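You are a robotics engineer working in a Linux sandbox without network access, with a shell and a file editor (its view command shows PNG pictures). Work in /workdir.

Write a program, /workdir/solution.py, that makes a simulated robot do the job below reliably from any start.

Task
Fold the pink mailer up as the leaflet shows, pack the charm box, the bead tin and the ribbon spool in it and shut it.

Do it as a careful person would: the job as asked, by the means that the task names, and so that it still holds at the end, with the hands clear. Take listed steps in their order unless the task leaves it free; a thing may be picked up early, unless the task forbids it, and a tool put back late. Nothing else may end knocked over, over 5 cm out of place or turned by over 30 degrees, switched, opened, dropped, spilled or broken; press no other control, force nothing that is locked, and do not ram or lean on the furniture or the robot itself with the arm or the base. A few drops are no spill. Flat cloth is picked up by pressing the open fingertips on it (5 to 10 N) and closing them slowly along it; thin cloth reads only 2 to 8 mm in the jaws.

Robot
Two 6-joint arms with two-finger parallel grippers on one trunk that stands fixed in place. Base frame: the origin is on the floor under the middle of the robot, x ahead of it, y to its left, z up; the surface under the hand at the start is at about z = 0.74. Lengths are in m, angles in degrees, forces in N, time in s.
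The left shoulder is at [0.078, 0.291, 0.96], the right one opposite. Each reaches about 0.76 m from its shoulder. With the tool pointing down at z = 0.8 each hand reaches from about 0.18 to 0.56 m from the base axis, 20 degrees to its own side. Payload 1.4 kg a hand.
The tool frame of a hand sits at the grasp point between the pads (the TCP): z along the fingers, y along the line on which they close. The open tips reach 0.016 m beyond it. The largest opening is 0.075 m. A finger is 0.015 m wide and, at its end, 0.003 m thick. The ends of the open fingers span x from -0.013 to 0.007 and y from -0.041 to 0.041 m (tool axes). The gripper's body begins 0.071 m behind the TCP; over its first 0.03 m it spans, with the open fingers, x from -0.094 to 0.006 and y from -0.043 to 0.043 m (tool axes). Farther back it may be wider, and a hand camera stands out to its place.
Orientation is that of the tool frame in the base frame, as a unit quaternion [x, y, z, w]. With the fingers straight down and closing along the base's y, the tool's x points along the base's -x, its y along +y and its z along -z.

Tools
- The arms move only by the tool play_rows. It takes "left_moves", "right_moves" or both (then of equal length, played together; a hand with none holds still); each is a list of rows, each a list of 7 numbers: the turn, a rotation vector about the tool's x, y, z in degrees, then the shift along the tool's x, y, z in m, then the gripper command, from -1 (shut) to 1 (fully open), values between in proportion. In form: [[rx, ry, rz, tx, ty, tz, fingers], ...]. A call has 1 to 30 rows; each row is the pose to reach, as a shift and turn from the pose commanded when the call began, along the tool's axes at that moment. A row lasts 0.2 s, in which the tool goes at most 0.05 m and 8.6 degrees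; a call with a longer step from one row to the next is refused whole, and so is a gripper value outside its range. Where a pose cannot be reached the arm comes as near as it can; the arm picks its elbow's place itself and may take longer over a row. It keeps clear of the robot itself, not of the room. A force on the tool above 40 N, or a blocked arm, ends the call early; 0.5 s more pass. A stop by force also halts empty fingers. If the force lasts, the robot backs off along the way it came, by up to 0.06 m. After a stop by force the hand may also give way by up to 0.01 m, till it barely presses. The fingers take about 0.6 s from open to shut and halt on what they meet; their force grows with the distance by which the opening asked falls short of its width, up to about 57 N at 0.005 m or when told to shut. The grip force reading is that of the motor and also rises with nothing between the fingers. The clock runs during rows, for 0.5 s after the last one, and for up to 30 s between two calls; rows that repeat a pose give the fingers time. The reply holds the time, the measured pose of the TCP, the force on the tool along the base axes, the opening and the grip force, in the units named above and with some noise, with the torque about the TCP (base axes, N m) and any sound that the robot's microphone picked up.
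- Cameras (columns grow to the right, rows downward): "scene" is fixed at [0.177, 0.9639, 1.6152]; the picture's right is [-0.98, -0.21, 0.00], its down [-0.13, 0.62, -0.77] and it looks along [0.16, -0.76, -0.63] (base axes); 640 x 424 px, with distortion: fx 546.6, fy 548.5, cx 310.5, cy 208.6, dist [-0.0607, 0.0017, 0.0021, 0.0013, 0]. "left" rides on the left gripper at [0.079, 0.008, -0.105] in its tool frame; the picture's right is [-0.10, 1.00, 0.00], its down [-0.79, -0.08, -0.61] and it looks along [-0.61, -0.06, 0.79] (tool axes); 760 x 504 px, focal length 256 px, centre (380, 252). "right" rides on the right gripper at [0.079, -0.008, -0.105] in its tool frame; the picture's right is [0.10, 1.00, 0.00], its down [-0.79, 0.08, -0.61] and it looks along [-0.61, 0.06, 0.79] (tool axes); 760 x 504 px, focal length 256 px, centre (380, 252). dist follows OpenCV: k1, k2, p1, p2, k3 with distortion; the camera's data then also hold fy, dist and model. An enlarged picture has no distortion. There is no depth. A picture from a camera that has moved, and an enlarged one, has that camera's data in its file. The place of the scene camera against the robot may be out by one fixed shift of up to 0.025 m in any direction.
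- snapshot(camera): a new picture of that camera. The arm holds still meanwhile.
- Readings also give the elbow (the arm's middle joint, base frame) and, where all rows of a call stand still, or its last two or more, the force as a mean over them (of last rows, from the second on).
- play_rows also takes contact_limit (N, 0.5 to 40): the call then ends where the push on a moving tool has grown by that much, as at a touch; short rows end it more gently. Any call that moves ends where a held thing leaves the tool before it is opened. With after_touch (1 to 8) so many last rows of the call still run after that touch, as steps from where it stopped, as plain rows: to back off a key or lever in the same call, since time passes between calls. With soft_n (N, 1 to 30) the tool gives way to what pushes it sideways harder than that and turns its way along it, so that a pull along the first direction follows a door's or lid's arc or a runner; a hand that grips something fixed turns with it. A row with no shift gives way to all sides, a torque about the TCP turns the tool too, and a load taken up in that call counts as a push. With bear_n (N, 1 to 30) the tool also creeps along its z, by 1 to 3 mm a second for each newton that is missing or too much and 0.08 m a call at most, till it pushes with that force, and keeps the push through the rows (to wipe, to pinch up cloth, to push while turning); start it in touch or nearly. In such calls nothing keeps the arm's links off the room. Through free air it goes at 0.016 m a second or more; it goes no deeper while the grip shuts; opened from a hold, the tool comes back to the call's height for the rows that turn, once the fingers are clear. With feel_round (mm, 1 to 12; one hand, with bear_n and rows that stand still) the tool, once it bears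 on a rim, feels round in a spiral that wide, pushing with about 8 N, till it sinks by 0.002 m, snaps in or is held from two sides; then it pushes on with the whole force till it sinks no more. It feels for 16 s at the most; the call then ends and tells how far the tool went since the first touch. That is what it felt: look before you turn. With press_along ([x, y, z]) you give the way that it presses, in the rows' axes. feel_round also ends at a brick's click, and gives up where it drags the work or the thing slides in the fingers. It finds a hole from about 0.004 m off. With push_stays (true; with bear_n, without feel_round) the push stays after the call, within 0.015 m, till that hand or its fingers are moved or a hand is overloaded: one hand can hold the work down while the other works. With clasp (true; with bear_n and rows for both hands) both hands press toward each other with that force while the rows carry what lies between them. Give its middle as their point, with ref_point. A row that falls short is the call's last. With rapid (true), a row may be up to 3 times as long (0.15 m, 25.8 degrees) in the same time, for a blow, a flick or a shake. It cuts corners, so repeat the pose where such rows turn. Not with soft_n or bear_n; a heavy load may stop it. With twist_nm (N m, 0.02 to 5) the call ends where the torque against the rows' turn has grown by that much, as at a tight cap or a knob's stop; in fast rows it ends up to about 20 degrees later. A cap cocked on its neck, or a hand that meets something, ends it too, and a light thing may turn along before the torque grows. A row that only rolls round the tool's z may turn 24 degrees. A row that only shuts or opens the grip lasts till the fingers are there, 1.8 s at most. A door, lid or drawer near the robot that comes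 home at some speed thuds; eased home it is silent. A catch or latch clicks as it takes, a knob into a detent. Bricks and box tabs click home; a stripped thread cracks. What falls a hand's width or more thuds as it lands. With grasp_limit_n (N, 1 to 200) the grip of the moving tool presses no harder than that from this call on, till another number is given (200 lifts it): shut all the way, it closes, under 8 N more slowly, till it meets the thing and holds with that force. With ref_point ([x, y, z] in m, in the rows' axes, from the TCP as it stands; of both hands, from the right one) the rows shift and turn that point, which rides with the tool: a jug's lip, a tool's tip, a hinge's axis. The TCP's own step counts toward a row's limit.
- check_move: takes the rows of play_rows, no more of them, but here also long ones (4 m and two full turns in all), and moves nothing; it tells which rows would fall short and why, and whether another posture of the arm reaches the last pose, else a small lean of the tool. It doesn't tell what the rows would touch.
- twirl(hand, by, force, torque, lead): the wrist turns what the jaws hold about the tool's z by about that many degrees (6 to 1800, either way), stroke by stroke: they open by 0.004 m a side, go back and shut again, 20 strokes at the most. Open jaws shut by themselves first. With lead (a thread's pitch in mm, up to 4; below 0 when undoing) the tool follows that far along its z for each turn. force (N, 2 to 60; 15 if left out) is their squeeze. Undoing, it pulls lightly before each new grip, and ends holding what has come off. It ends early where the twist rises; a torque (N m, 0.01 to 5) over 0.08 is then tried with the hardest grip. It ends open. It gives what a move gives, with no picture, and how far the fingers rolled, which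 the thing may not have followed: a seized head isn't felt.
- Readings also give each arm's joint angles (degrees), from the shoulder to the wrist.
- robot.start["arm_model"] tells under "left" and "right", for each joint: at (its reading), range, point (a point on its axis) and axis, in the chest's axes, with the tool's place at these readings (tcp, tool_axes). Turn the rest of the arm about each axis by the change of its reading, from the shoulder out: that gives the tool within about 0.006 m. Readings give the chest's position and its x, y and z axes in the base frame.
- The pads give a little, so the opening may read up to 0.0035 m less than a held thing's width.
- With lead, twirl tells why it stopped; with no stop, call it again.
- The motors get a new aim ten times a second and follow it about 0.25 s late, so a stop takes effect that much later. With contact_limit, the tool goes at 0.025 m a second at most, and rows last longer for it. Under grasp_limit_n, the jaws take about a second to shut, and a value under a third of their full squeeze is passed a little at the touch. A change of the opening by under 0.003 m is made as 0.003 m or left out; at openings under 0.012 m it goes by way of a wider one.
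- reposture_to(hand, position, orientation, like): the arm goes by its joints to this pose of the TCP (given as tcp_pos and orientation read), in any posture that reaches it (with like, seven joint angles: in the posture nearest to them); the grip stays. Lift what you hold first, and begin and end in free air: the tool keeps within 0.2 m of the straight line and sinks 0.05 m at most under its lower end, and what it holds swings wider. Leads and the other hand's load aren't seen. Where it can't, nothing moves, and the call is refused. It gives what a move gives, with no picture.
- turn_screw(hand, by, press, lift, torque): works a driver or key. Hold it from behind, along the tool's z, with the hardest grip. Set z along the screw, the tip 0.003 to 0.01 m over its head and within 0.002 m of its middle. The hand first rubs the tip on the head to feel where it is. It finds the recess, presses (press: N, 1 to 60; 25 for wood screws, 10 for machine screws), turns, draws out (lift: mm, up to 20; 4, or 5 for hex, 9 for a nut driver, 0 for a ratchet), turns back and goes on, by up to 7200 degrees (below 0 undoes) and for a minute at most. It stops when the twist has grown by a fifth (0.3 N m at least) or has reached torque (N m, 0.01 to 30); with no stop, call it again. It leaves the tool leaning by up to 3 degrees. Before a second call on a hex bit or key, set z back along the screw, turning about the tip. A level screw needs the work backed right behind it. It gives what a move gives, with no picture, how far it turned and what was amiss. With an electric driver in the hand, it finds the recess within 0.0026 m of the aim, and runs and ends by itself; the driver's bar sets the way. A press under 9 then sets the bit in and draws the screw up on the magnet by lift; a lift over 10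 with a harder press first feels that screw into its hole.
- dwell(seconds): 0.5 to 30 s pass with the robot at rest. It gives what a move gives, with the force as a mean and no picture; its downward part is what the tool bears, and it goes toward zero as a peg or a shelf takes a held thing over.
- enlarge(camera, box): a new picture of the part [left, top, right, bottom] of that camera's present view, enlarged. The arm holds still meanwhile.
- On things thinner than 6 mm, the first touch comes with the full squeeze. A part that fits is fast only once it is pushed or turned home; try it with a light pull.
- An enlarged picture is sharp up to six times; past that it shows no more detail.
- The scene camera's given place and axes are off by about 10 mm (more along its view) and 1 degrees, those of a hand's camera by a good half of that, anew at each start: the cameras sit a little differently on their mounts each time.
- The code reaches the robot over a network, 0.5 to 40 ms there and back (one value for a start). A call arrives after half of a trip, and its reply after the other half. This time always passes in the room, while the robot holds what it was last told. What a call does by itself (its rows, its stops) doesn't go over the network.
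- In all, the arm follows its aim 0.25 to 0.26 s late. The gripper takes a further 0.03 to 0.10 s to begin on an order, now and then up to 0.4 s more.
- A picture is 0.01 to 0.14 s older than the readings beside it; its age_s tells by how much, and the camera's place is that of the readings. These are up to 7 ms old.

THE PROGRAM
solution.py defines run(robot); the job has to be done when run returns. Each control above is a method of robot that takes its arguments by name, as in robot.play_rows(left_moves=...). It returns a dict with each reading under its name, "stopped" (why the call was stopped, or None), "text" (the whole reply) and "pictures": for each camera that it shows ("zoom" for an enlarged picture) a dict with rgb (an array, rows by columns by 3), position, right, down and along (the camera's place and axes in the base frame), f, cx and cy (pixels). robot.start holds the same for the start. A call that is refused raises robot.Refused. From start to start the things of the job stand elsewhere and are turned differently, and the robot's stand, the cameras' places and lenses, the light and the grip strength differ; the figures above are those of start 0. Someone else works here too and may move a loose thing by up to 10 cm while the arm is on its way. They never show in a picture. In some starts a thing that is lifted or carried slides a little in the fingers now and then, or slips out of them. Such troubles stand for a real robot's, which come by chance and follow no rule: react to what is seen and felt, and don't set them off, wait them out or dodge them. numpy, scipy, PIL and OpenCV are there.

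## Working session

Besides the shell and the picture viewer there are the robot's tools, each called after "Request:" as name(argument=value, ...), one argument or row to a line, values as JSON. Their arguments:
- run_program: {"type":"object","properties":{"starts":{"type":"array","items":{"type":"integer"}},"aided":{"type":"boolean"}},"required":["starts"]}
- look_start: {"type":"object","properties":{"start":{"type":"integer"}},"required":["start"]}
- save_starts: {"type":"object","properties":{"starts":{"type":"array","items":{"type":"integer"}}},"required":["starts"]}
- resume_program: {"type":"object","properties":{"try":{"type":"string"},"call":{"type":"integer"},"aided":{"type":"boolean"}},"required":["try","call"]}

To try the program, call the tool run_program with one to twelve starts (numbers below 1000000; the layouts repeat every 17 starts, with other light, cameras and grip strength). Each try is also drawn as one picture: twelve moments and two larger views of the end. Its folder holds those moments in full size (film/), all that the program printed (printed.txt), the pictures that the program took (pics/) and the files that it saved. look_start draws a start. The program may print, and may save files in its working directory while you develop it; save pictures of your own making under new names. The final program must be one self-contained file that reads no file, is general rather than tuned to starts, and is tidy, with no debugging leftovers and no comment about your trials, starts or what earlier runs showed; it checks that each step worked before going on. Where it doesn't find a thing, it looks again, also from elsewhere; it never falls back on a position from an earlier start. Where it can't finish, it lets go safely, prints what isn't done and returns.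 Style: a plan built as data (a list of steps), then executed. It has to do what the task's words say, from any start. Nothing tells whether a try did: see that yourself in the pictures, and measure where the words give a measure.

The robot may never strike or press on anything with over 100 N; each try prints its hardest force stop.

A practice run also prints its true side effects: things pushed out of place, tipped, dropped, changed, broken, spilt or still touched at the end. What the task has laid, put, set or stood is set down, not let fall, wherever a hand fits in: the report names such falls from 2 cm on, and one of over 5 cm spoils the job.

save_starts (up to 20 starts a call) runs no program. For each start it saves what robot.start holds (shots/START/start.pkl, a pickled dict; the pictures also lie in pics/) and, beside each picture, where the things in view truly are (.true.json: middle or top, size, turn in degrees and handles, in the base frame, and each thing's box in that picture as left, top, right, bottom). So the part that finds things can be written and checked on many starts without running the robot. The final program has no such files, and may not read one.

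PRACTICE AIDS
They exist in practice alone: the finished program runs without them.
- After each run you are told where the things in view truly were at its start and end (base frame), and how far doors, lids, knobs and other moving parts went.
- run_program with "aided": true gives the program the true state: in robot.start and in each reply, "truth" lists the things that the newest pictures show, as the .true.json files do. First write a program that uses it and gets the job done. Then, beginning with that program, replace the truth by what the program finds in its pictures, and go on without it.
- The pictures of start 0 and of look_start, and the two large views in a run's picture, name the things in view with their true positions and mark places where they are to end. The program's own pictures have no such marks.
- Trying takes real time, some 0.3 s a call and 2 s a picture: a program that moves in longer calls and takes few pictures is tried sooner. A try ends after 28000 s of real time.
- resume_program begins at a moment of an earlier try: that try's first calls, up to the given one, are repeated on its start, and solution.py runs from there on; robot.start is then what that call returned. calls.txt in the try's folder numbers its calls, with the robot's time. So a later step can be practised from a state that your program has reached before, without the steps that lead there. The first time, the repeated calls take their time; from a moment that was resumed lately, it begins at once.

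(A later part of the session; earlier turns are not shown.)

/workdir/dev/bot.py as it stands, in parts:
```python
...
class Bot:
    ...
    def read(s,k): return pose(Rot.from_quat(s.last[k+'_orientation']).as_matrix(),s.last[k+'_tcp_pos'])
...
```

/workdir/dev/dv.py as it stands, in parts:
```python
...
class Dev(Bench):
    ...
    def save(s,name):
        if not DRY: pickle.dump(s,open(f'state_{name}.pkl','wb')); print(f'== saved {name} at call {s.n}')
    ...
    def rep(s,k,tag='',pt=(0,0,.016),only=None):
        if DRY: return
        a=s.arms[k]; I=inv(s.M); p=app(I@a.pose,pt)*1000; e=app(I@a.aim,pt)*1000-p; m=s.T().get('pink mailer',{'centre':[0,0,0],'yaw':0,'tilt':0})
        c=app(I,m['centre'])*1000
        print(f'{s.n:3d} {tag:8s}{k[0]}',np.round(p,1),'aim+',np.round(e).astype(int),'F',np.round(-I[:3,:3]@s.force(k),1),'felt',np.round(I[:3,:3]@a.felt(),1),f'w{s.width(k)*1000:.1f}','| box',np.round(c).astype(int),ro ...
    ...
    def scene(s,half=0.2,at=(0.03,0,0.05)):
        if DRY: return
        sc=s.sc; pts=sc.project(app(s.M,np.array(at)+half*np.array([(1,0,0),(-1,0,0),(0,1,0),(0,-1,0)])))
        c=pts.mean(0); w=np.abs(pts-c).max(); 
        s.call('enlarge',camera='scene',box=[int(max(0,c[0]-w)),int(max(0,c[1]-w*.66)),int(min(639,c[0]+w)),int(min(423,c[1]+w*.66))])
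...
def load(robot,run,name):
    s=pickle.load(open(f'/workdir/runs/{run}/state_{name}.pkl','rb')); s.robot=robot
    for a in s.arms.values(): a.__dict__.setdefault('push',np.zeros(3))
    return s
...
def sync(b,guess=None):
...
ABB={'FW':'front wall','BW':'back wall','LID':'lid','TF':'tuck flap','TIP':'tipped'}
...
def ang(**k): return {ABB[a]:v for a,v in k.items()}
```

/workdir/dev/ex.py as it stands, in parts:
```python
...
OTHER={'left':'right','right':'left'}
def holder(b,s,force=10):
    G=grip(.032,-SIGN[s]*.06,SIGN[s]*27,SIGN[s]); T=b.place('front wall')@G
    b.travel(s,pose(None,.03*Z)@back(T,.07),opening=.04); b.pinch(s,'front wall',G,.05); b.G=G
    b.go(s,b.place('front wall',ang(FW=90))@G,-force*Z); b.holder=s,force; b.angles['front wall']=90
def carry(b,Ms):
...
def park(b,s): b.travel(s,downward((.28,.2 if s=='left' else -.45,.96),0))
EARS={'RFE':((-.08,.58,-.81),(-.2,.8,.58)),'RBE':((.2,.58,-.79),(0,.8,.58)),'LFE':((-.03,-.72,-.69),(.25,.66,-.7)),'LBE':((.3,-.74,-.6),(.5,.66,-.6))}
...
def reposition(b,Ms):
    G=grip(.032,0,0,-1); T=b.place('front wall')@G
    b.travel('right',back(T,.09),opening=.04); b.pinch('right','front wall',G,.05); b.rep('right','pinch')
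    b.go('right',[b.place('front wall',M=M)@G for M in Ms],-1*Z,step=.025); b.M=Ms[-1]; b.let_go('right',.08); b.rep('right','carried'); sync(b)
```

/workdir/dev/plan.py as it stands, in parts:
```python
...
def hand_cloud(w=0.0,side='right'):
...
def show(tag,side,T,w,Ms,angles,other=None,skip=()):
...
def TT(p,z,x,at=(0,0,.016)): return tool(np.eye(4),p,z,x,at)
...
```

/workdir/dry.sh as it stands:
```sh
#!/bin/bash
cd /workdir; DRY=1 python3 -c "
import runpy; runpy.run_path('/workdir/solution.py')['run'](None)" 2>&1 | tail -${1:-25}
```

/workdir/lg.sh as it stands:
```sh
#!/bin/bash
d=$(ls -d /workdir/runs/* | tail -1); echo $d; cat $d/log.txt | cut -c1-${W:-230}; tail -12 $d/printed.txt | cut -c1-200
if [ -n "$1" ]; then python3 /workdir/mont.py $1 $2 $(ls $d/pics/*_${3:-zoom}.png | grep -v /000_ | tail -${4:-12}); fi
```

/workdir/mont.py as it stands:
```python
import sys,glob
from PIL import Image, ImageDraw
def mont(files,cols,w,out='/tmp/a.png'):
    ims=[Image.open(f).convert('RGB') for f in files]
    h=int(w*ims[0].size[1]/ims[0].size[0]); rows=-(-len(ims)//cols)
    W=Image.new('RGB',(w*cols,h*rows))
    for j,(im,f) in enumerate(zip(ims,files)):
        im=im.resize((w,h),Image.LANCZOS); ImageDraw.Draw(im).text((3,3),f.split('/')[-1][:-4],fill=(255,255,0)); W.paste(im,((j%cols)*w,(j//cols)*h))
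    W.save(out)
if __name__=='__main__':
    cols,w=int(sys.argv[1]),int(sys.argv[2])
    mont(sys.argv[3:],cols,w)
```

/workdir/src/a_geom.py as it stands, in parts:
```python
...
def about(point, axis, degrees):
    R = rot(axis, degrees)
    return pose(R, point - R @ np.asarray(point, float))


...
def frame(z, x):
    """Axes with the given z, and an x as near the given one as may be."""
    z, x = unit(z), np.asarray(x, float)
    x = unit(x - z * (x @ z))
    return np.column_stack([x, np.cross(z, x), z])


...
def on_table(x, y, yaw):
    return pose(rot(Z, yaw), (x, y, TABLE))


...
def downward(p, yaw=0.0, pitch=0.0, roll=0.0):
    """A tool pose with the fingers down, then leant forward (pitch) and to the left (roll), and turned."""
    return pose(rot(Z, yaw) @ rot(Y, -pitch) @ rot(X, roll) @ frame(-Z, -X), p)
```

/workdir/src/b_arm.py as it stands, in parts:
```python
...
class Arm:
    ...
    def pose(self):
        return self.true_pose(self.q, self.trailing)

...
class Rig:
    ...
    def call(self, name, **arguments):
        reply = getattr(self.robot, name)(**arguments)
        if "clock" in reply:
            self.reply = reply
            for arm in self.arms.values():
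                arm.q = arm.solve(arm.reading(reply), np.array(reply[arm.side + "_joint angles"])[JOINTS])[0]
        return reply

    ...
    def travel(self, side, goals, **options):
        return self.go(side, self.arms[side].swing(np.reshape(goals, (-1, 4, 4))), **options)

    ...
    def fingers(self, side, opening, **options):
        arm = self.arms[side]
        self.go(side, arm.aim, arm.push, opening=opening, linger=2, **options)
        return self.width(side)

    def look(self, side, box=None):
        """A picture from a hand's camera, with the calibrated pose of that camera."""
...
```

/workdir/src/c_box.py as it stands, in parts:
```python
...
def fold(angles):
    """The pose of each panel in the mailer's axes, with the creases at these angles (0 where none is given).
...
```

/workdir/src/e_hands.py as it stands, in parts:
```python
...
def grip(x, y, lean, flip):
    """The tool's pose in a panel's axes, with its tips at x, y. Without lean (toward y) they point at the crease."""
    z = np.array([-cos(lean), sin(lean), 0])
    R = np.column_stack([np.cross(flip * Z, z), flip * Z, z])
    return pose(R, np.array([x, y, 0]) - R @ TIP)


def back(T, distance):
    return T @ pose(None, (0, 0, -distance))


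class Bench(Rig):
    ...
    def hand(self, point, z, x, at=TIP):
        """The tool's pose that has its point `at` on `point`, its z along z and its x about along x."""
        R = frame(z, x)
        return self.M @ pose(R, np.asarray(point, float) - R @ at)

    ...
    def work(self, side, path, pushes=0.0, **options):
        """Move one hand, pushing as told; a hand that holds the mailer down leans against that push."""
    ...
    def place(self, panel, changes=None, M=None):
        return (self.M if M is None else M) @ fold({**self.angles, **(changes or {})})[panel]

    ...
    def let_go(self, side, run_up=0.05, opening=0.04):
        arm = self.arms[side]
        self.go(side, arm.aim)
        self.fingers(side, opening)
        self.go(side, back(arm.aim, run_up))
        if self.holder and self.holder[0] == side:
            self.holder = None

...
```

View /workdir/start0/pics/000_scene.png

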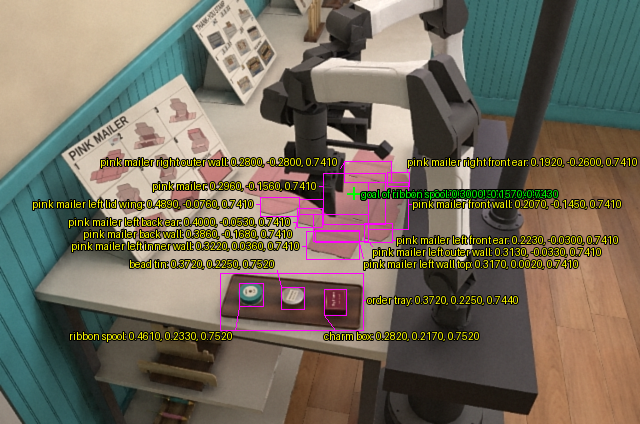

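```bash
cd /workdir; cat > /tmp/p1.py <<'E'
import sys; sys.path.insert(0,'/workdir/dev')
from plan import *
A0=ang(FW=82,BW=82,LID=-21)
def earpt(e,a,r,z,off=.007):
    P=fold({**A0,**ang(**{e:a})})[ABB[e]]; p=app(P,(r,0,-off)); 
    up=P[:3,1]*np.sign(P[2,1]); return p+up*(z-p[2])/up[2]
def contact(side,T,e,a):
    P,_=hand_cloud(0,side); L=app(inv(fold({**A0,**ang(**{e:a})})[ABB[e]])@T,P); B=app(T,P)
    k=(L[:,0]<.054)&(L[:,0]>0)&(B[:,2]<.063); i=np.argmax(np.where(k,L[:,2],-1)); return f'contact r{L[i,0]*1000:.0f} z{B[i,2]*1000:.0f} pen{L[i,2]*1000+1.5:.0f}'
K={'RFE':[((.15,.62,-.77),(0,.8,.6)),((0,.58,-.81),(-.2,.8,.58)),((-.15,.58,-.8),(-.2,.8,.58))],
   'RBE':[((-.15,.62,-.77),(0,.8,.6)),((0,.58,-.81),(0,.8,.58)),((.28,.58,-.77),(0,.8,.58))],
   'LFE':[((.3,-.68,-.67),(0,.7,-.7)),((.1,-.74,-.67),(.1,.66,-.7)),((-.1,-.72,-.69),(.25,.66,-.7))],
   'LBE':[((-.2,-.7,-.68),(0,.7,-.7)),((.05,-.74,-.66),(.2,.66,-.7)),((.3,-.74,-.6),(.5,.66,-.6))]}
for M in (on_table(.37,-.22,0),):
  for e,keys in K.items():
    s='left' if e[0]=='L' else 'right'; o='right' if s=='left' else 'left'
    H=fold(A0)['front wall']@grip(.032,-SIGN[o]*.06,SIGN[o]*27,SIGN[o])
    for a in(-30,0,30,60,90,130,170):
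        z,x=[[np.interp(a,(20,90,170),[k[j][i] for k in keys]) for i in range(3)] for j in(0,1)]
        T=TT(earpt(e,a,np.interp(a,(30,90),(.045,.04)),np.interp(a,(30,90),(.017,.032))),z,x)
        show(f'{e}{a}',s,T,0,[M],{**A0,**ang(**{e:a})},(o,H,0.003)); print('          ',contact(s,T,e,a))
E
python3 /tmp/p1.py
```

```text
RFE-30   z[ 0.15  0.62 -0.77] x[-0.01  0.78  0.63] room [42] q [ 40 127  36  33  41] RFE:1@22 table:6@121
           contact r54 z49 pen12
RFE0     z[ 0.15  0.62 -0.77] x[-0.01  0.78  0.63] room [41] q [ 42 122  39  34  43] RFE:-1@22 table:6@121 ROW:15@24
           contact r53 z38 pen1
RFE30    z[ 0.13  0.62 -0.78] x[-0.03  0.79  0.62] room [41] q [ 43 117  40  34  45] RFE:4@22 table:7@121 ROW:13@24 RWT:13@24 RIW:14@32
           contact r42 z22 pen0
RFE60    z[ 0.06  0.6  -0.8 ] x[-0.11  0.8   0.59] room [43] q [ 43 113  43  32  45] RFE:7@22
           contact r42 z29 pen1
RFE90    z[ 0.    0.58 -0.81] x[-0.2   0.8   0.57] room [42] q [ 42 112  46  31  45] RFE:11@22
           contact r42 z36 pen1
RFE130   z[-0.08  0.58 -0.81] x[-0.2   0.79  0.59] room [42] q [ 42 112  46  30  48] RFE:9@22
           contact r40 z36 pen1
RFE170   z[-0.15  0.58 -0.8 ] x[-0.19  0.78  0.6 ] room [41] q [ 41 115  47  29  49] RFE:5@22 FW:8@45
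           contact r44 z36 pen-1
RBE-30   z[-0.15  0.62 -0.77] x[0.01 0.78 0.63] room [9] q [73 55 79 30 56] RBE:1@22 table:6@121 RLW:14@158
           contact r54 z49 pen12
RBE0     z[-0.15  0.62 -0.77] x[0.01 0.78 0.63] room [12] q [69 63 76 29 53] RBE:-1@22 table:6@121 ROW:15@24
           contact r53 z38 pen1
RBE30    z[-0.13  0.62 -0.78] x[0.   0.78 0.62] room [19] q [63 76 69 29 53] RBE:4@22 table:8@121 ROW:13@24 RWT:13@24 RIW:14@32
           contact r42 z22 pen0
RBE60    z[-0.06  0.6  -0.8 ] x[0.  0.8 0.6] room [30] q [54 91 58 30 55] RBE:7@22
           contact r43 z29 pen1
RBE90    z[ 0.    0.58 -0.81] x[0.   0.81 0.58] room [39] q [ 46 102  49  32  60] RBE:11@22
           contact r37 z36 pen0
RBE130   z[ 0.14  0.59 -0.8 ] x[-0.    0.81  0.59] room [39] q [ 40 115  32  36  67] RBE:10@22
           contact r41 z37 pen0
RBE170   z[ 0.28  0.58 -0.77] x[-0.   0.8  0.6] room [35] q [ 38 122  15  40  77] RBE:8@24 BW:11@24 RLW:13@45 LID:13@45
           contact r45 z37 pen-2
LFE-30   z[ 0.3  -0.68 -0.67] x[ 0.    0.7  -0.71] room [44] q [ 33 131 -32  -4  20] LFE:-0@25
           contact r48 z61 pen4
LFE0     z[ 0.3  -0.68 -0.67] x[ 0.    0.7  -0.71] room [45] q [ 34 130 -32  -7  23] LFE:1@32
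           contact r52 z61 pen2
LFE30    z[ 0.27 -0.69 -0.67] x[ 0.02  0.7  -0.71] room [49] q [ 36 126 -28 -11  26] LFE:0@24
           contact r43 z23 pen-0
LFE60    z[ 0.19 -0.72 -0.67] x[ 0.06  0.69 -0.72] room [57] q [ 37 118 -21 -18  30] LFE:1@24
           contact r43 z30 pen0
LFE90    z[ 0.1  -0.74 -0.67] x[ 0.1   0.68 -0.73] room [52] q [ 40 110 -14 -23  34] LFE:3@24
           contact r37 z37 pen-1
LFE130   z[ 0.   -0.73 -0.68] x[ 0.18  0.67 -0.72] room [48] q [ 44 101  -5 -27  39] LFE:1@24
           contact r40 z37 pen0
LFE170   z[-0.1  -0.72 -0.69] x[ 0.25  0.65 -0.72] room [45] q [ 46  96   1 -30  43] LFE:0@24 FW:3@54
           contact r39 z62 pen0
LBE-30   z[-0.2  -0.7  -0.68] x[-0.    0.7  -0.72] room [19] q [ 68  54  40 -44  53] LLW:-10@128 LBE:-1@25
           contact r53 z53 pen11
LBE0     z[-0.2  -0.7  -0.68] x[-0.    0.7  -0.72] room [31] q [ 61  67  33 -44  52] LLW:-4@129 LBE:-1@32
           contact r52 z61 pen5
LBE30    z[-0.17 -0.71 -0.68] x[ 0.03  0.69 -0.72] room [33] q [ 55  81  22 -42  50] LBE:-1@24 LLW:5@132
           contact r50 z57 pen3
LBE60    z[-0.06 -0.73 -0.68] x[ 0.11  0.67 -0.73] room [39] q [ 48  94   6 -36  46] LBE:-1@24
           contact r53 z55 pen1
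LBE90    z[ 0.05 -0.75 -0.66] x[ 0.2   0.66 -0.72] room [46] q [ 45  99  -5 -29  44] LBE:3@24
           contact r39 z38 pen-1
LBE130   z[ 0.18 -0.75 -0.64] x[ 0.36  0.65 -0.67] room [55] q [ 46 101 -14 -20  48] LBE:9@24
           contact r43 z38 pen-2
LBE170   z[ 0.3  -0.74 -0.6 ] x[ 0.48  0.66 -0.57] room [62] q [ 50  98 -20 -13  54] LBE:8@22 BW:11@22 LID:13@45 LLW:14@45
           contact r35 z30 pen0
```

```bash
cd /workdir; cat > /tmp/p1.py <<'E'
import sys; sys.path.insert(0,'/workdir/dev')
from plan import *
A0=ang(FW=82,BW=82,LID=-21)
def earpt(e,a,r,z,off=.007):
    P=fold({**A0,**ang(**{e:a})})[ABB[e]]; p=app(P,(r,0,-off)); 
    up=P[:3,1]*np.sign(P[2,1]); return p+up*(z-p[2])/up[2]
def contact(side,T,e,a):
    P,_=hand_cloud(0,side); L=app(inv(fold({**A0,**ang(**{e:a})})[ABB[e]])@T,P); B=app(T,P)
    k=(L[:,0]<.054)&(L[:,0]>0)&(B[:,2]<.063); i=np.argmax(np.where(k,L[:,2],-1)); return f'contact r{L[i,0]*1000:.0f} z{B[i,2]*1000:.0f} pen{L[i,2]*1000+1.5:.0f}'
K={'RFE':[((.1,.56,-.82),(0,.8,.6)),((0,.56,-.83),(-.2,.8,.58)),((-.15,.56,-.82),(-.2,.8,.58))],
   'RBE':[((0,.7,-.7),(-1,0,0)),((0,.6,-.8),(-.3,.8,.58)),((.28,.56,-.78),(0,.8,.58))],
   'LFE':[((.2,-.7,-.67),(0,.7,-.7)),((.1,-.74,-.67),(.1,.66,-.7)),((-.14,-.72,-.68),(.25,.66,-.7))],
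   'LBE':[((0,-.78,-.62),(-1,0,0)),((.05,-.74,-.66),(-.1,.66,-.7)),((.3,-.74,-.6),(.5,.66,-.6))]}
for M in (on_table(.37,-.22,0),):
  for e,keys in K.items():
    s='left' if e[0]=='L' else 'right'; o='right' if s=='left' else 'left'
    H=fold(A0)['front wall']@grip(.032,-SIGN[o]*.06,SIGN[o]*27,SIGN[o])
    for a in(-25,0,30,60,80,100,130,170):
        z,x=[[np.interp(a,(55,105,170),[k[j][i] for k in keys]) for i in range(3)] for j in(0,1)]
        T=TT(earpt(e,a,np.interp(a,(30,90),(.044,.04)),np.interp(a,(30,90),(.022,.032))),z,x)
        show(f'{e}{a}',s,T,0,[M],{**A0,**ang(**{e:a})},(o,H,0.003)); print('          ',contact(s,T,e,a))
E
python3 /tmp/p1.py | paste - - | sed 's/  */ /g' | cut -c1-200
```

```text
RFE-25 z[ 0.1 0.56 -0.82] x[0. 0.83 0.56] room [46] q [ 36 128 37 29 44] RFE:1@22	 contact r54 z62 pen18
RFE0 z[ 0.1 0.56 -0.82] x[0. 0.83 0.56] room [46] q [ 38 123 39 29 46] RFE:-1@22	 contact r53 z48 pen3
RFE30 z[ 0.1 0.56 -0.82] x[0. 0.83 0.56] room [45] q [ 40 119 39 30 49] RFE:2@22	 contact r41 z26 pen1
RFE60 z[ 0.09 0.56 -0.82] x[-0.02 0.83 0.56] room [44] q [ 39 118 39 31 53] RFE:7@22	 contact r42 z31 pen1
RFE80 z[ 0.05 0.56 -0.83] x[-0.1 0.83 0.55] room [44] q [ 39 116 41 31 51] RFE:9@22	 contact r43 z35 pen1
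RFE100 z[ 0.01 0.56 -0.83] x[-0.18 0.82 0.55] room [45] q [ 40 114 43 30 49] RFE:11@22	 contact r37 z35 pen0
RFE130 z[-0.06 0.56 -0.83] x[-0.2 0.8 0.56] room [44] q [ 40 114 44 30 50] RFE:8@22	 contact r40 z36 pen1
RFE170 z[-0.15 0.56 -0.82] x[-0.2 0.79 0.58] room [42] q [ 40 116 46 28 50] RFE:5@22 FW:8@45	 contact r44 z36 pen-1
RBE-25 z[ 0. 0.71 -0.71] x[-1. 0. 0.] room [13] q [ 69 56 75 41 -29] RBE:2@21	 contact r53 z55 pen11
RBE0 z[ 0. 0.71 -0.71] x[-1. 0. 0.] room [16] q [ 66 63 72 40 -32] RBE:1@22	 contact r54 z41 pen4
RBE30 z[ 0. 0.71 -0.71] x[-1. 0. 0.] room [20] q [ 61 74 68 40 -33] RBE:4@22	 contact r46 z24 pen2
RBE60 z[ 0. 0.7 -0.72] x[-0.99 0.07 0.07] room [25] q [ 56 83 63 40 -25] RBE:9@22	 contact r47 z30 pen0
RBE80 z[ 0. 0.65 -0.76] x[-0.8 0.46 0.4 ] room [31] q [53 89 57 37 7] RBE:11@22	 contact r44 z35 pen0
RBE100 z[ 0. 0.61 -0.79] x[-0.38 0.73 0.56] room [37] q [49 98 51 34 38] RBE:11@22	 contact r41 z37 pen0
RBE130 z[ 0.11 0.59 -0.8 ] x[-0.18 0.8 0.57] room [39] q [ 42 110 36 36 56] RBE:10@22	 contact r43 z37 pen-0
RBE170 z[ 0.28 0.56 -0.78] x[0. 0.81 0.58] room [37] q [ 37 123 15 38 78] RBE:9@24 BW:11@24 RLW:13@45 LID:14@45	 contact r45 z37 pen-2
LFE-25 z[ 0.2 -0.71 -0.68] x[ 0. 0.69 -0.72] room [46] q [ 32 129 -28 -12 22] LFE:-1@25	 contact r54 z58 pen10
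LFE0 z[ 0.2 -0.71 -0.68] x[ 0. 0.69 -0.72] room [47] q [ 33 128 -27 -14 25] LFE:-0@24	 contact r43 z62 pen2
LFE30 z[ 0.2 -0.71 -0.68] x[ 0. 0.69 -0.72] room [51] q [ 35 124 -24 -16 27] LFE:-1@24	 contact r47 z62 pen2
LFE60 z[ 0.19 -0.71 -0.68] x[ 0.01 0.69 -0.72] room [57] q [ 37 118 -20 -17 28] LFE:1@24	 contact r43 z33 pen0
LFE80 z[ 0.15 -0.72 -0.67] x[ 0.05 0.69 -0.73] room [55] q [ 39 113 -16 -20 30] LFE:2@24	 contact r43 z36 pen-0
LFE100 z[ 0.11 -0.74 -0.67] x[ 0.09 0.68 -0.73] room [53] q [ 41 109 -13 -22 33] LFE:2@24	 contact r38 z37 pen-0
LFE130 z[ 0.01 -0.74 -0.68] x[ 0.16 0.67 -0.73] room [48] q [ 44 101 -6 -27 37] LFE:1@24	 contact r40 z37 pen0
LFE170 z[-0.14 -0.72 -0.68] x[ 0.25 0.64 -0.73] room [42] q [ 47 94 3 -33 44] LFE:1@24 FW:5@54	 contact r43 z37 pen-1
LBE-25 z[ 0. -0.78 -0.62] x[-1. 0. 0.] room [32] q [ 64 73 11 -43 -42] LBE:2@21	 contact r54 z44 pen10
LBE0 z[ 0. -0.78 -0.62] x[-1. 0. 0.] room [32] q [ 60 81 7 -43 -43] LBE:2@22	 contact r52 z35 pen3
LBE30 z[ 0. -0.78 -0.62] x[-1. 0. 0.] room [33] q [ 57 89 1 -42 -45] LBE:6@22	 contact r46 z25 pen2
LBE60 z[ 0.01 -0.78 -0.63] x[-0.99 0.06 -0.08] room [35] q [ 54 92 -1 -40 -42] LBE:11@22	 contact r48 z29 pen-0
LBE80 z[ 0.03 -0.76 -0.64] x[-0.75 0.41 -0.52] room [40] q [ 51 92 0 -35 -11] LLW:4@118 LBE:7@24	 contact r38 z36 pen-1
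LBE100 z[ 0.05 -0.75 -0.66] x[-0.21 0.64 -0.74] room [44] q [ 48 93 -1 -31 21] LBE:4@24	 contact r43 z38 pen-1
LBE130 z[ 0.15 -0.75 -0.65] x[ 0.15 0.66 -0.74] room [52] q [ 47 97 -10 -23 37] LBE:6@24	 contact r42 z38 pen-1
LBE170 z[ 0.3 -0.74 -0.6 ] x[ 0.48 0.66 -0.57] room [62] q [ 50 98 -20 -13 54] LBE:8@22 BW:11@22 LID:13@45 LLW:14@45	 contact r35 z30 pen0
```

```bash
cd /workdir; python3 - <<'E'
s=open('dev/ex.py').read()
a=s.index("EARS="); b=s.index("def pry")
s=s[:a]+'''EARS={'RFE':[((.1,.56,-.82),(0,.8,.6)),((0,.56,-.83),(-.2,.8,.58)),((-.15,.56,-.82),(-.2,.8,.58))],
   'RBE':[((0,.7,-.7),(-1,0,0)),((0,.6,-.8),(-.3,.8,.58)),((.28,.56,-.78),(0,.8,.58))],
   'LFE':[((.2,-.7,-.67),(0,.7,-.7)),((.1,-.74,-.67),(.1,.66,-.7)),((-.14,-.72,-.68),(.25,.66,-.7))],
   'LBE':[((0,-.78,-.62),(-1,0,0)),((.05,-.74,-.66),(-.1,.66,-.7)),((.3,-.74,-.6),(.5,.66,-.6))]}
def ear(b,e,hold=6):
    s='left' if e[0]=='L' else 'right'; keys=EARS[e]
    def at(a):
        z,x=[[np.interp(a,(55,105,170),[k[j][i] for k in keys]) for i in range(3)] for j in(0,1)]
        P=fold({**b.angles,**ang(**{e:a})})[ABB[e]]; p=app(P,(np.interp(a,(30,90),(.044,.04)),0,-.007))
        p+=P[:3,1]*(np.interp(a,(30,90),(.022,.032))-p[2])/P[2,1]; return b.hand(p,z,x),P[:3,2]
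    T=at(-40)[0]; b.travel(s,[pose(None,.06*Z)@back(T,.06),back(T,.06)],opening=0); b.work(s,T); b.rep(s,e)
    for As,f in(((-10,20),1.3),((40,60),1.3),((80,100),1.3),((120,140),1.3),((160,175),2.5)):
        T,D=zip(*map(at,As)); b.work(s,T,f*np.array(D),step=.015); b.rep(s,f'{e}{As[-1]}',only=('FW','BW',e))
    b.call('dwell',seconds=hold); T=[at(a)[0] for a in(150,120,100)]
    b.work(s,T+[back(T[-1],.06),pose(None,.05*Z)@back(T[-1],.06)]); b.rep(s,'rest'); sync(b,ang(**{e:95}))
def side_pose(b,s,sz,t,w=0,lean=0,u=0):
    n=SIGN[s]*Y; z=(-Z*cos(t)-n*sin(t))*cos(lean)+X*sin(lean); at=(0,-np.sign(frame(z,-X)[:,1]@n)*w/2,.016)
    return b.hand(n*(.0933+sz[0])+Z*sz[1]+X*u,z,-X,at),at
def raise_side(b,s):
    o,f=b.holder; n=SIGN[s]*Y; S=lambda *a,**k:side_pose(b,s,*a,**k)[0]; H=b.arms[o].aim
    b.travel(s,[S((.2,.1),50),S((.165,.03),50)],opening=0)
    b.go(o,H,0*Z); b.go(o,b.M@pose(None,.02*Z)@about(-n*.093,X,4*SIGN[s])@inv(b.M)@H,step=.015); b.rep(o,'lifted')
    b.go(s,[S((.15,.008),50),S((.105,.008),50)],step=.02); b.rep(s,'under'); b.scene()
    b.go(o,H,step=.015); b.go(o,H,-f*Z); b.rep(o,'down')
    for As in((15,30),(45,60),(75,88)):
        b.work(s,[S((.1*cos(a-5),.1*sin(a-5)),np.interp(a,(40,90),(50,35)),lean=a/90*22) for a in As],[1.2*(Z*cos(a)-n*sin(a)) for a in As],step=.02); b.rep(s,f'up{As[-1]}')
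'''+s[b:]
s=s.replace("b.place('front wall',ang(FW=90))@G,-force*Z); b.holder=s,force; b.angles['front wall']=90","b.place('front wall',ang(FW=FW))@G,-force*Z); b.holder=s,force; b.angles['front wall']=FW").replace("def holder(b,s,force=10)","def holder(b,s,force=10,FW=83)")
open('dev/ex.py','w').write(s)
E
cat > solution.py <<'E'
import sys,time; sys.path.insert(0,'/workdir/dev')
from ex import *
@guarded
def run(robot):
    b=load(robot,'045_start3','bw'); b.call('dwell',seconds=0.5)
    b.let_go('left',.05); park(b,'left'); sync(b); b.rep('left','start')
    b.travel('right',downward((.33,-.12,1.0),-60))
    reposition(b,[on_table(.39,-.19,-55),on_table(.385,-.22,-25),on_table(.375,-.22,0)]); 
    holder(b,'right'); sync(b); b.rep('right','hold'); b.save('rhold')
    ear(b,'LBE'); ear(b,'LFE'); b.scene(); park(b,'left')
    b.let_go('right',.07); park(b,'right'); sync(b); holder(b,'left'); sync(b); b.rep('left','hold'); b.save('lhold')
    ear(b,'RBE'); ear(b,'RFE'); b.scene(); b.save('ears')
    raise_side(b,'right'); b.scene(); b.save('raised')
E
./dry.sh
```

```text
CRASH Trouble('the right hand cannot reach [ 0.437 -0.42   0.915]') [('solution.py', 12), ('ex.py', 21), ('b_arm.py', 212), ('b_arm.py', 209), ('b_arm.py', 168), ('b_arm.py', 155)]
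```

```bash
cd /workdir; sed -i 's/T=at(-40)\[0\]; b.travel(s,\[pose(None,.06\*Z)@back(T,.06),back(T,.06)\],opening=0)/T=at(-33)[0]; b.travel(s,[pose(None,b.vec((-.06,SIGN[s]*.07,.06)))@T,pose(None,b.vec((0,SIGN[s]*.04,.005)))@T],opening=0)/' dev/ex.py; sed -i 's/on_table(.375,-.22,0)/on_table(.368,-.22,0)/' solution.py; ./dry.sh
```

```text
   dry 315 line [10] plateL:2@158r9
   dry 352 line [12] roomR:1@0r9
   dry 369 line [12] plateR:-11@132r8
CRASH Trouble('the right hand cannot reach [ 0.377 -0.459  0.883]') [('solution.py', 13), ('ex.py', 31), ('b_arm.py', 212), ('b_arm.py', 209), ('b_arm.py', 168), ('b_arm.py', 155)]
```

```bash
cd /workdir; sed -i "s/b.vec((-.06,SIGN\[s\]\*.07,.06))/b.vec((-.06 if e[1]=='B' else .05,SIGN[s]*.07,.06))/; s/def side_pose(b,s,sz,t,w=0,lean=0,u=0)/def side_pose(b,s,sz,t,w=0,lean=25,u=0)/; s/,lean=a\/90\*22//; s/S((.2,.1),50),S((.165,.03),50)/S((.16,.1),45),S((.155,.03),50)/" dev/ex.py; ./dry.sh
```

```text
   dry 352 line [12] roomR:1@0r9
```

Request:
resume_program(
  try="045_start3",
  call=259,
  aided=true,
)

```text
start 3: the program ran to its end; ended at 410 s after 147 calls; force stops 0; side effects: order box front is still touched; order box right inner is still touched; picture: runs/048_start3/film.png
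truly, at the start (base frame, m): pink mailer middle [0.344, -0.135, 0.741], turned -83.0 degrees; charm box middle [0.335, 0.172, 0.752], turned -99.0 degrees; pink mailer inside top [0.348, -0.134, 0.743], turned -83.0 degrees; bead tin middle [0.422, 0.152, 0.752], turned -113.0 degrees; ribbon spool middle [0.51, 0.132, 0.752], turned -88.0 degrees; pink mailer front wall middle [0.255, -0.146, 0.741], turned to 0.0 degrees (shut 90.0, open 0.0); order tray middle [0.422, 0.152, 0.744], turned -103.0 degrees; pink mailer left outer wall middle [0.329, -0.01, 0.741], turned to -0.0 degrees (shut 90.0, open 0.0); pink mailer left front ear middle [0.242, -0.03, 0.741], turned to -0.0 degrees (shut 90.0, open 0.0); pink mailer back wall middle [0.434, -0.123, 0.741], turned to -0.0 degrees (shut 90.0, open 0.0); pink mailer left inner wall middle [0.321, 0.058, 0.741], turned to 0.0 degrees (shut 90.0, open 0.0); pink mailer right outer wall middle [0.36, -0.259, 0.741], turned to -0.0 degrees (shut 90.0, open 0.0); pink mailer right front ear middle [0.27, -0.261, 0.741], turned to -0.0 degrees (shut 90.0, open 0.0); pink mailer left wall top middle [0.325, 0.024, 0.741], turned to 0.0 degrees (shut 90.0, open 0.0); pink mailer left back ear middle [0.419, -0.008, 0.741], turned to 0.0 degrees (shut 90.0, open 0.0); pink mailer right back ear middle [0.447, -0.239, 0.741], turned to 0.0 degrees (shut 90.0, open 0.0)
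truly, at the end (base frame, m): pink mailer middle [0.37, -0.208, 0.742], turned -90.0 degrees; charm box middle [0.335, 0.172, 0.752], turned -99.0 degrees; pink mailer inside top [0.374, -0.208, 0.743], turned -90.0 degrees; bead tin middle [0.422, 0.152, 0.752], turned -113.0 degrees; ribbon spool middle [0.51, 0.132, 0.752], turned -88.0 degrees; pink mailer right inner wall middle [0.371, -0.32, 0.84], turned to 5.9 degrees (shut 90.0, open 0.0); pink mailer left front ear middle [0.333, -0.124, 0.774], turned to 101.7 degrees (shut 90.0, open 0.0); pink mailer right wall top middle [0.371, -0.319, 0.806], turned to 6.8 degrees (shut 90.0, open 0.0); pink mailer front wall middle [0.308, -0.209, 0.773], turned to 83.6 degrees (shut 90.0, open 0.0); pink mailer right outer wall middle [0.371, -0.31, 0.772], turned to 74.8 degrees (shut 90.0, open 0.0); pink mailer right front ear middle [0.334, -0.293, 0.774], turned to 101.8 degrees (shut 90.0, open 0.0); pink mailer right back ear middle [0.42, -0.296, 0.78], turned to 94.8 degrees (shut 90.0, open 0.0); pink mailer left outer wall middle [0.369, -0.083, 0.742], turned to 0.6 degrees (shut 90.0, open 0.0); pink mailer left wall top middle [0.369, -0.048, 0.742], turned to -0.0 degrees (shut 90.0, open 0.0); pink mailer left back ear middle [0.432, -0.094, 0.774], turned to 25.6 degrees (shut 90.0, open 0.0); pink mailer right lid wing middle [0.501, -0.313, 0.836], turned to 0.1 degrees (shut 90.0, open 0.0)
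truly, parts that move: pink mailer front wall turns from 90 (shut) to 0 (open) degrees: 0 at the start, 0 to 92.1 on the way, 83.6 at the end; pink mailer left outer wall turns from 90 (shut) to 0 (open) degrees: -0 at the start, -0.1 to 2 on the way, 0.6 at the end; pink mailer left front ear turns from 90 (shut) to 0 (open) degrees: -0 at the start, -10.4 to 172 on the way, 101.7 at the end; pink mailer back wall turns from 90 (shut) to 0 (open) degrees: -0 at the start, -0 to 92.9 on the way, 62.7 at the end; pink mailer left inner wall turns from 90 (shut) to 0 (open) degrees: 0 at the start, 0 to 0.1 on the way, 0.1 at the end; pink mailer right outer wall turns from 90 (shut) to 0 (open) degrees: -0 at the start, -0 to 74.8 on the way, 74.8 at the end; pink mailer right front ear turns from 90 (shut) to 0 (open) degrees: -0 at the start, -10.4 to 172 on the way, 101.8 at the end; pink mailer left wall top turns from 90 (shut) to 0 (open) degrees: 0 at the start, 0 to 0 on the way, -0 at the end
```

```bash
cd /workdir; ./lg.sh 2 600 zoom 4
```

```text
/workdir/runs/048_start3
268 start   l [-338.8   31.9  203.3] aim+ [-2  1  1] F [-0.7 -0.9 -0.9] felt [-0.1  0.4  1.2] w40.0 | box [-3  7  1] 1 0 BW=81 LID=-21 RBE=-9 RFE=-10
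278 pinch   r [-64.9  -1.5  33. ] aim+ [1 1 0] F [ 0.2 -0.1 -0.1] felt [-0.1 -0.1  0.7] w2.2 | box [-2  7  2] 1 0 BW=80 FW=80 LBE=-9 LFE=-10 LID=-21 RBE=-9 RFE=-10
286 carried r [-79.1  -1.1 112.9] aim+ [ 0  1 -1] F [ 1.2 -0.9  0.7] felt [0.2 0.1 0.6] w40.3 | box [6 7 2] 1 0 BW=71 FW=80 LBE=-9 LFE=-10 LID=-23 RBE=-9 RFE=-10
296 hold    r [-63.9 -62.8  31.9] aim+ [3 2 1] F [-0.3 -0.9 -7.3] felt [-0.   0.2 -8.4] w2.2 | box [6 5 1] 0 0 BW=71 FW=83 LFE=-10 LID=-23 RBE=-9 RFE=-10
== saved rhold at call 296
300 LBE     l [ 98.4 123.3  23. ] aim+ [-1  0 -1] F [ 2.2 -1.6  0.3] felt [-0.4  0.8  0. ] w0.0 | box [6 5 1] 0 0 BW=71 FW=83 LBE=-9 RBE=-9 RFE=-10
302 LBE20   l [ 57.4 132.9  20.7] aim+ [0 1 1] F [-2.8  0.2  1. ] felt [-1.5  0.8  0.5] w0.0 | box [6 5 2] 0 0 FW=84 LBE=17
304 LBE60   l [ 34.8 117.6  25.2] aim+ [-2  0  2] F [-1.4  0.6  0.5] felt [-0.7 -1.3 -0.4] w0.0 | box [6 6 1] 1 0 BW=78 FW=84 LBE=53
306 LBE100  l [ 40.2 103.5  26.8] aim+ [-14 -13   5] F [-2.5 -1.9  0.2] felt [-0.4 -5.8 -3. ] w0.0 | box [10 -4 10] -4 8 FW=92 LBE=51
308 LBE140  l [66.7 88.6 31.4] aim+ [-30 -25   0] F [-3.2 -5.5 -2.4] felt [ 1.6 -9.8 -7.1] w0.0 | box [10 -4  9] -4 7 BW=93 FW=92 LBE=51
310 LBE175  l [91.5 82.2 29.7] aim+ [-33 -31   2] F [-1.1 -6.7 -1.5] felt [-1.3 -4.1 -0.6] w0.0 | box [10 -4  2] -4 0 BW=93 FW=84 LBE=51
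313 rest    l [ 22.5 134.6 117.5] aim+ [1 0 4] F [0.6 0.4 0.3] felt [-0.4  0.8  1. ] w0.0 | box [4 0 2] 0 0 FW=84 LBE=26 LFE=-10 LLW=63 RBE=-9 RFE=-10
317 LFE     l [-89.  123.5  22. ] aim+ [-2  0  0] F [ 1.2 -1.7 -0.1] felt [-0.2  0.2  0.4] w0.0 | box [6 5 2] 1 0 BW=82 FW=84 LBE=26 LFE=-10 RBE=-9 RFE=-10
319 LFE20   l [-54.6 128.3  25.8] aim+ [ 2  6 -4] F [ 2.5 -0.7 -0.5] felt [0.2 2.7 3. ] w0.0 | box [6 5 2] 1 0 BW=82 FW=84 LFE=16
321 LFE60   l [-31.7 115.4  26.2] aim+ [3 2 1] F [ 1.8 -1.9 -0.7] felt [ 0.7 -0.5  0.4] w0.0 | box [6 5 2] 1 0 BW=82 FW=84 LFE=58
323 LFE100  l [-23.   88.7  31.3] aim+ [2 1 1] F [ 1.4 -2.3 -0.8] felt [-0.6  0.8  1.7] w0.0 | box [6 5 2] 1 0 BW=82 FW=85 LFE=99
325 LFE140  l [-32.4  65.4  31.6] aim+ [ 2 -1  0] F [ 0.7 -2.6 -0.4] felt [-0.8 -0.7 -0.4] w0.0 | box [6 5 2] 1 0 BW=82 FW=85 LFE=137
327 LFE175  l [-53.1  54.1  30.1] aim+ [ 2 -3  2] F [-1.3 -1.7 -1.7] felt [-2.  -1.3 -1. ] w0.0 | box [6 5 2] 1 0 BW=82 FW=85 LFE=172
330 rest    l [-29.1 133.5 120.6] aim+ [1 1 1] F [-0.   0.9  0.3] felt [ 0.  0. -0.] w0.0 | box [6 5 2] 1 0 FW=84 LBE=26 LFE=102 LLW=63 RBE=-9 RFE=-10
351 hold    l [-65.6  60.7  33.3] aim+ [ 0 -1  0] F [ -0.1   0.6 -11.5] felt [  0.7  -1.1 -11.4] w2.5 | box [6 5 2] 1 0 BW=80 FW=83 LBE=26 LFE=102 LLW=63 LID=-22 RFE=-10
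== saved lhold at call 351
355 RBE     r [  91.7 -125.7   20.3] aim+ [1 3 2] F [-1.2  1.1  0.7] felt [ 0.   0.8 -0.8] w0.0 | box [6 5 2] 1 0 BW=80 FW=82 LBE=26 LFE=102 RBE=-9
357 RBE20   r [  52.6 -130.9   20.7] aim+ [ 1 -3  1] F [-3.7  0.   0.7] felt [-1.1 -0.2  0.9] w0.0 | box [6 5 2] 1 0 FW=82 RBE=26
359 RBE60   r [  27.8 -117.9   25.7] aim+ [2 1 1] F [-1.6  2.1  0.1] felt [-0.6  1.7 -0.6] w0.0 | box [6 5 2] 1 0 FW=82 RBE=60
361 RBE100  r [ 22.1 -89.8  31. ] aim+ [1 0 1] F [0.1 0.5 1.5] felt [-0.   1.2 -0.2] w0.0 | box [6 6 2] 1 0 BW=79 FW=82 RBE=100
363 RBE140  r [ 34.4 -64.6  31.6] aim+ [-2  1  0] F [-0.3  1.6  0.2] felt [ 0.3  0.7 -0.2] w0.0 | box [6 6 2] 1 0 BW=72 FW=82 RBE=133
365 RBE175  r [ 61.3 -54.8  34.2] aim+ [-8  4 -2] F [0.2 0.6 0.4] felt [ 0.7  0.5 -0.6] w0.0 | box [6 6 2] 1 0 BW=63 FW=82 RBE=162
368 rest    r [  23.  -125.5  128.8] aim+ [ 0 -1  1] F [-0.1 -0.2  0.5] felt [ 0.2 -0.3  0.2] w0.0 | box [7 6 2] 1 0 FW=82 LBE=26 LFE=102 RBE=95 RFE=-10
372 RFE     r [ -93.8 -124.5   21.9] aim+ [2 1 0] F [-0.6  0.3  1.1] felt [ 0.8  2.2 -2.2] w0.0 | box [6 5 2] 0 0 FW=82 LBE=26 LFE=102 RBE=95 RFE=-10
374 RFE20   r [ -53.2 -132.6   23.7] aim+ [ 0 -1 -2] F [ 2.1  0.  -0.1] felt [ 1.2  1.  -1.5] w0.0 | box [6 6 2] 1 0 FW=82 RFE=17
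376 RFE60   r [ -31.9 -118.1   26.6] aim+ [2 1 0] F [1.5 0.9 1.3] felt [ 1.5  2.2 -1.2] w0.0 | box [7 6 2] 1 0 FW=82 RFE=55
378 RFE100  r [-23.6 -91.2  31.8] aim+ [1 1 0] F [-0.6  0.4 -0.3] felt [ 0.   2.4 -1.3] w0.0 | box [7 6 2] 1 0 BW=63 FW=82 RFE=100
380 RFE140  r [-37.5 -64.1  30.7] aim+ [5 0 1] F [-0.2  2.4  0.5] felt [-0.6  1.6 -0.8] w0.0 | box [7 6 2] 1 0 BW=63 FW=82 RFE=150
382 RFE175  r [-52.5 -54.1  31.4] aim+ [-1  3  1] F [-3.1  2.4 -0.1] felt [-2.3  1.4 -0.9] w0.0 | box [6 6 2] 1 0 BW=63 FW=82 RFE=172
385 rest    r [ -24.  -123.5  131.2] aim+ [1 0 0] F [-0.8 -0.5  0.2] felt [ 0.2  0.7 -0.6] w0.0 | box [6 6 2] 0 0 FW=82 LBE=26 LFE=102 RBE=95 RFE=102
== saved ears at call 386
392 lifted  l [-70.1  67.9  49.5] aim+ [ 3 -3  4] F [-0.5  1.5  0.3] felt [-0.   0.1  0.9] w2.5 | box [-1 12 12] 0 6 BW=63 FW=78 LBE=26 LFE=102 LOW=2 RFE=102
394 under   r [   1.4 -206.     6.1] aim+ [-1  8  2] F [-1.4  2.7  0.7] felt [ 0.3  2.1 -0.8] w0.0 | box [ 0 15 10] 0 6 FW=78 LBE=26 LFE=102 LOW=2 RBE=95 RFE=102
399 down    l [-68.4  70.4  33.4] aim+ [ 1 -8 -2] F [  0.7  -1.7 -13.2] felt [  0.8  -1.9 -12.1] w2.5 | box [ 2 15  2] 0 0 FW=84 LBE=26 LFE=102 RBE=95 RFE=102 RIW=3 ROW=5 RWT=3
401 up30    r [   1.8 -190.7   42.4] aim+ [-2  7  0] F [-0.1  2.6  0.7] felt [ 0.3  2.6 -0.1] w0.0 | box [ 2 15  2] 0 0 FW=84 LBE=26 LFE=102 RBE=95 RFE=102 RIW=10 ROW=16 RWT=11
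403 up60    r [  -0.4 -153.9   82.2] aim+ [0 3 0] F [-1.   3.   0.5] felt [ 0.9  3.2 -2. ] w0.0 | box [ 2 15  2] 0 0 FW=84 LBE=26 LFE=102 RBE=95 RFE=102 RIW=7 ROW=46 RWT=8
405 up88    r [  -0.4 -107.2  100.8] aim+ [ 0  2 -2] F [-0.9  2.1 -0.8] felt [ 1.3  3.3 -3.8] w0.0 | box [ 2 15  2] 0 0 FW=84 LBE=26 LFE=102 RBE=95 RFE=102 RIW=6 ROW=75 RWT=7
== saved raised at call 406
```

```bash
cd /workdir; cat >> dev/ex.py <<'E'
def roll_side(b,s,w=.045):
    n=SIGN[s]*Y; S=lambda *a,**k:side_pose(b,s,*a,w=w,**k)[0]; at=side_pose(b,s,(0,0),0,w)[1]
    b.work(s,S((.015,.105),35),opening=w,linger=2); b.rep(s,'open',at)
    for sz,t,f in(((-.012,.103),35,(-1.5,0)),((-.03,.087),33,(-2,-1.5)),((-.038,.07),22,(-.5,-2.5)),((-.038,.052),10,(0,-2)),((-.038,.032),0,(0,-2))):
        b.work(s,S(sz,t,lean=22),f[0]*n+f[1]*Z,step=.015); b.rep(s,f'{sz[1]}',at)
    b.scene(.12)
    for k in(.033,.022,.012):
        b.arms[s].opening=k; b.go(s,side_pose(b,s,(-.0035-k/2,.032),0,k,22)[0],linger=2); b.rep(s,f'w{k}',(0,0,.016))
    b.fingers(s,0); b.rep(s,'shut'); b.scene(.12)
    b.fingers(s,.03); b.rep(s,'opened'); b.go(s,back(b.arms[s].aim,.07)); b.rep(s,'free'); b.look(s)
E
cat > solution.py <<'E'
import sys,time; sys.path.insert(0,'/workdir/dev')
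from ex import *
@guarded
def run(robot):
    b=load(robot,'048_start3','raised'); b.call('dwell',seconds=0.5); sync(b)
    roll_side(b,'right'); b.save('rolled')
E
./dry.sh
```

```text
CRASH KeyError('pictures') [('solution.py', 6), ('ex.py', 59), ('b_arm.py', 225)]
```

Request:
resume_program(
  try="048_start3",
  call=406,
  aided=true,
)

```text
start 3: the program ran to its end; ended at 425 s after 28 calls; force stops 0; side effects: order box is still touched; order box right inner is still touched; picture: runs/049_start3/film.png
truly, at the start (base frame, m): pink mailer middle [0.344, -0.135, 0.741], turned -83.0 degrees; charm box middle [0.335, 0.172, 0.752], turned -99.0 degrees; pink mailer inside top [0.348, -0.134, 0.743], turned -83.0 degrees; bead tin middle [0.422, 0.152, 0.752], turned -113.0 degrees; ribbon spool middle [0.51, 0.132, 0.752], turned -88.0 degrees; pink mailer front wall middle [0.255, -0.146, 0.741], turned to 0.0 degrees (shut 90.0, open 0.0); order tray middle [0.422, 0.152, 0.744], turned -103.0 degrees; pink mailer left outer wall middle [0.329, -0.01, 0.741], turned to -0.0 degrees (shut 90.0, open 0.0); pink mailer left front ear middle [0.242, -0.03, 0.741], turned to -0.0 degrees (shut 90.0, open 0.0); pink mailer back wall middle [0.434, -0.123, 0.741], turned to -0.0 degrees (shut 90.0, open 0.0); pink mailer left inner wall middle [0.321, 0.058, 0.741], turned to 0.0 degrees (shut 90.0, open 0.0); pink mailer right outer wall middle [0.36, -0.259, 0.741], turned to -0.0 degrees (shut 90.0, open 0.0); pink mailer right front ear middle [0.27, -0.261, 0.741], turned to -0.0 degrees (shut 90.0, open 0.0); pink mailer left wall top middle [0.325, 0.024, 0.741], turned to 0.0 degrees (shut 90.0, open 0.0); pink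 mailer left back ear middle [0.419, -0.008, 0.741], turned to 0.0 degrees (shut 90.0, open 0.0); pink mailer right back ear middle [0.447, -0.239, 0.741], turned to 0.0 degrees (shut 90.0, open 0.0)
truly, at the end (base frame, m): pink mailer middle [0.374, -0.134, 0.741], turned -92.0 degrees; charm box middle [0.335, 0.173, 0.752], turned -99.0 degrees; pink mailer inside top [0.378, -0.134, 0.743], turned -92.0 degrees; bead tin middle [0.422, 0.153, 0.752], turned -113.0 degrees; ribbon spool middle [0.51, 0.133, 0.752], turned -88.0 degrees; pink mailer front wall middle [0.311, -0.132, 0.772], turned to 83.2 degrees (shut 90.0, open 0.0); pink mailer right inner wall middle [0.37, -0.264, 0.835], turned to 3.5 degrees (shut 90.0, open 0.0); pink mailer right wall top middle [0.37, -0.254, 0.802], turned to 3.8 degrees (shut 90.0, open 0.0); pink mailer left front ear middle [0.339, -0.049, 0.775], turned to 101.3 degrees (shut 90.0, open 0.0); pink mailer right outer wall middle [0.37, -0.24, 0.77], turned to 66.1 degrees (shut 90.0, open 0.0); pink mailer right front ear middle [0.334, -0.218, 0.775], turned to 101.4 degrees (shut 90.0, open 0.0); pink mailer right back ear middle [0.419, -0.224, 0.78], turned to 94.5 degrees (shut 90.0, open 0.0); pink mailer left outer wall middle [0.378, -0.009, 0.742], turned to 0.0 degrees (shut 90.0, open 0.0); pink mailer back wall middle [0.446, -0.137, 0.77], turned to 65.0 degrees (shut 90.0, open 0.0); pink mailer left wall top middle [0.379, 0.025, 0.742], turned to -0.0 degrees (shut 90.0, open 0.0); pink mailer right lid wing middle [0.498, -0.244, 0.839], turned to 0.1 degrees (shut 90.0, open 0.0)
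truly, parts that move: pink mailer front wall turns from 90 (shut) to 0 (open) degrees: 0 at the start, 0 to 92.1 on the way, 83.2 at the end; pink mailer left outer wall turns from 90 (shut) to 0 (open) degrees: -0 at the start, -0.1 to 2 on the way, 0 at the end; pink mailer left front ear turns from 90 (shut) to 0 (open) degrees: -0 at the start, -10.4 to 172 on the way, 101.3 at the end; pink mailer back wall turns from 90 (shut) to 0 (open) degrees: -0 at the start, -0 to 92.9 on the way, 65 at the end; pink mailer left inner wall turns from 90 (shut) to 0 (open) degrees: 0 at the start, 0 to 0.1 on the way, 0.1 at the end; pink mailer right outer wall turns from 90 (shut) to 0 (open) degrees: -0 at the start, -0 to 79.7 on the way, 66.1 at the end; pink mailer right front ear turns from 90 (shut) to 0 (open) degrees: -0 at the start, -10.4 to 172 on the way, 101.4 at the end; pink mailer left wall top turns from 90 (shut) to 0 (open) degrees: 0 at the start, 0 to 0 on the way, -0 at the end
```

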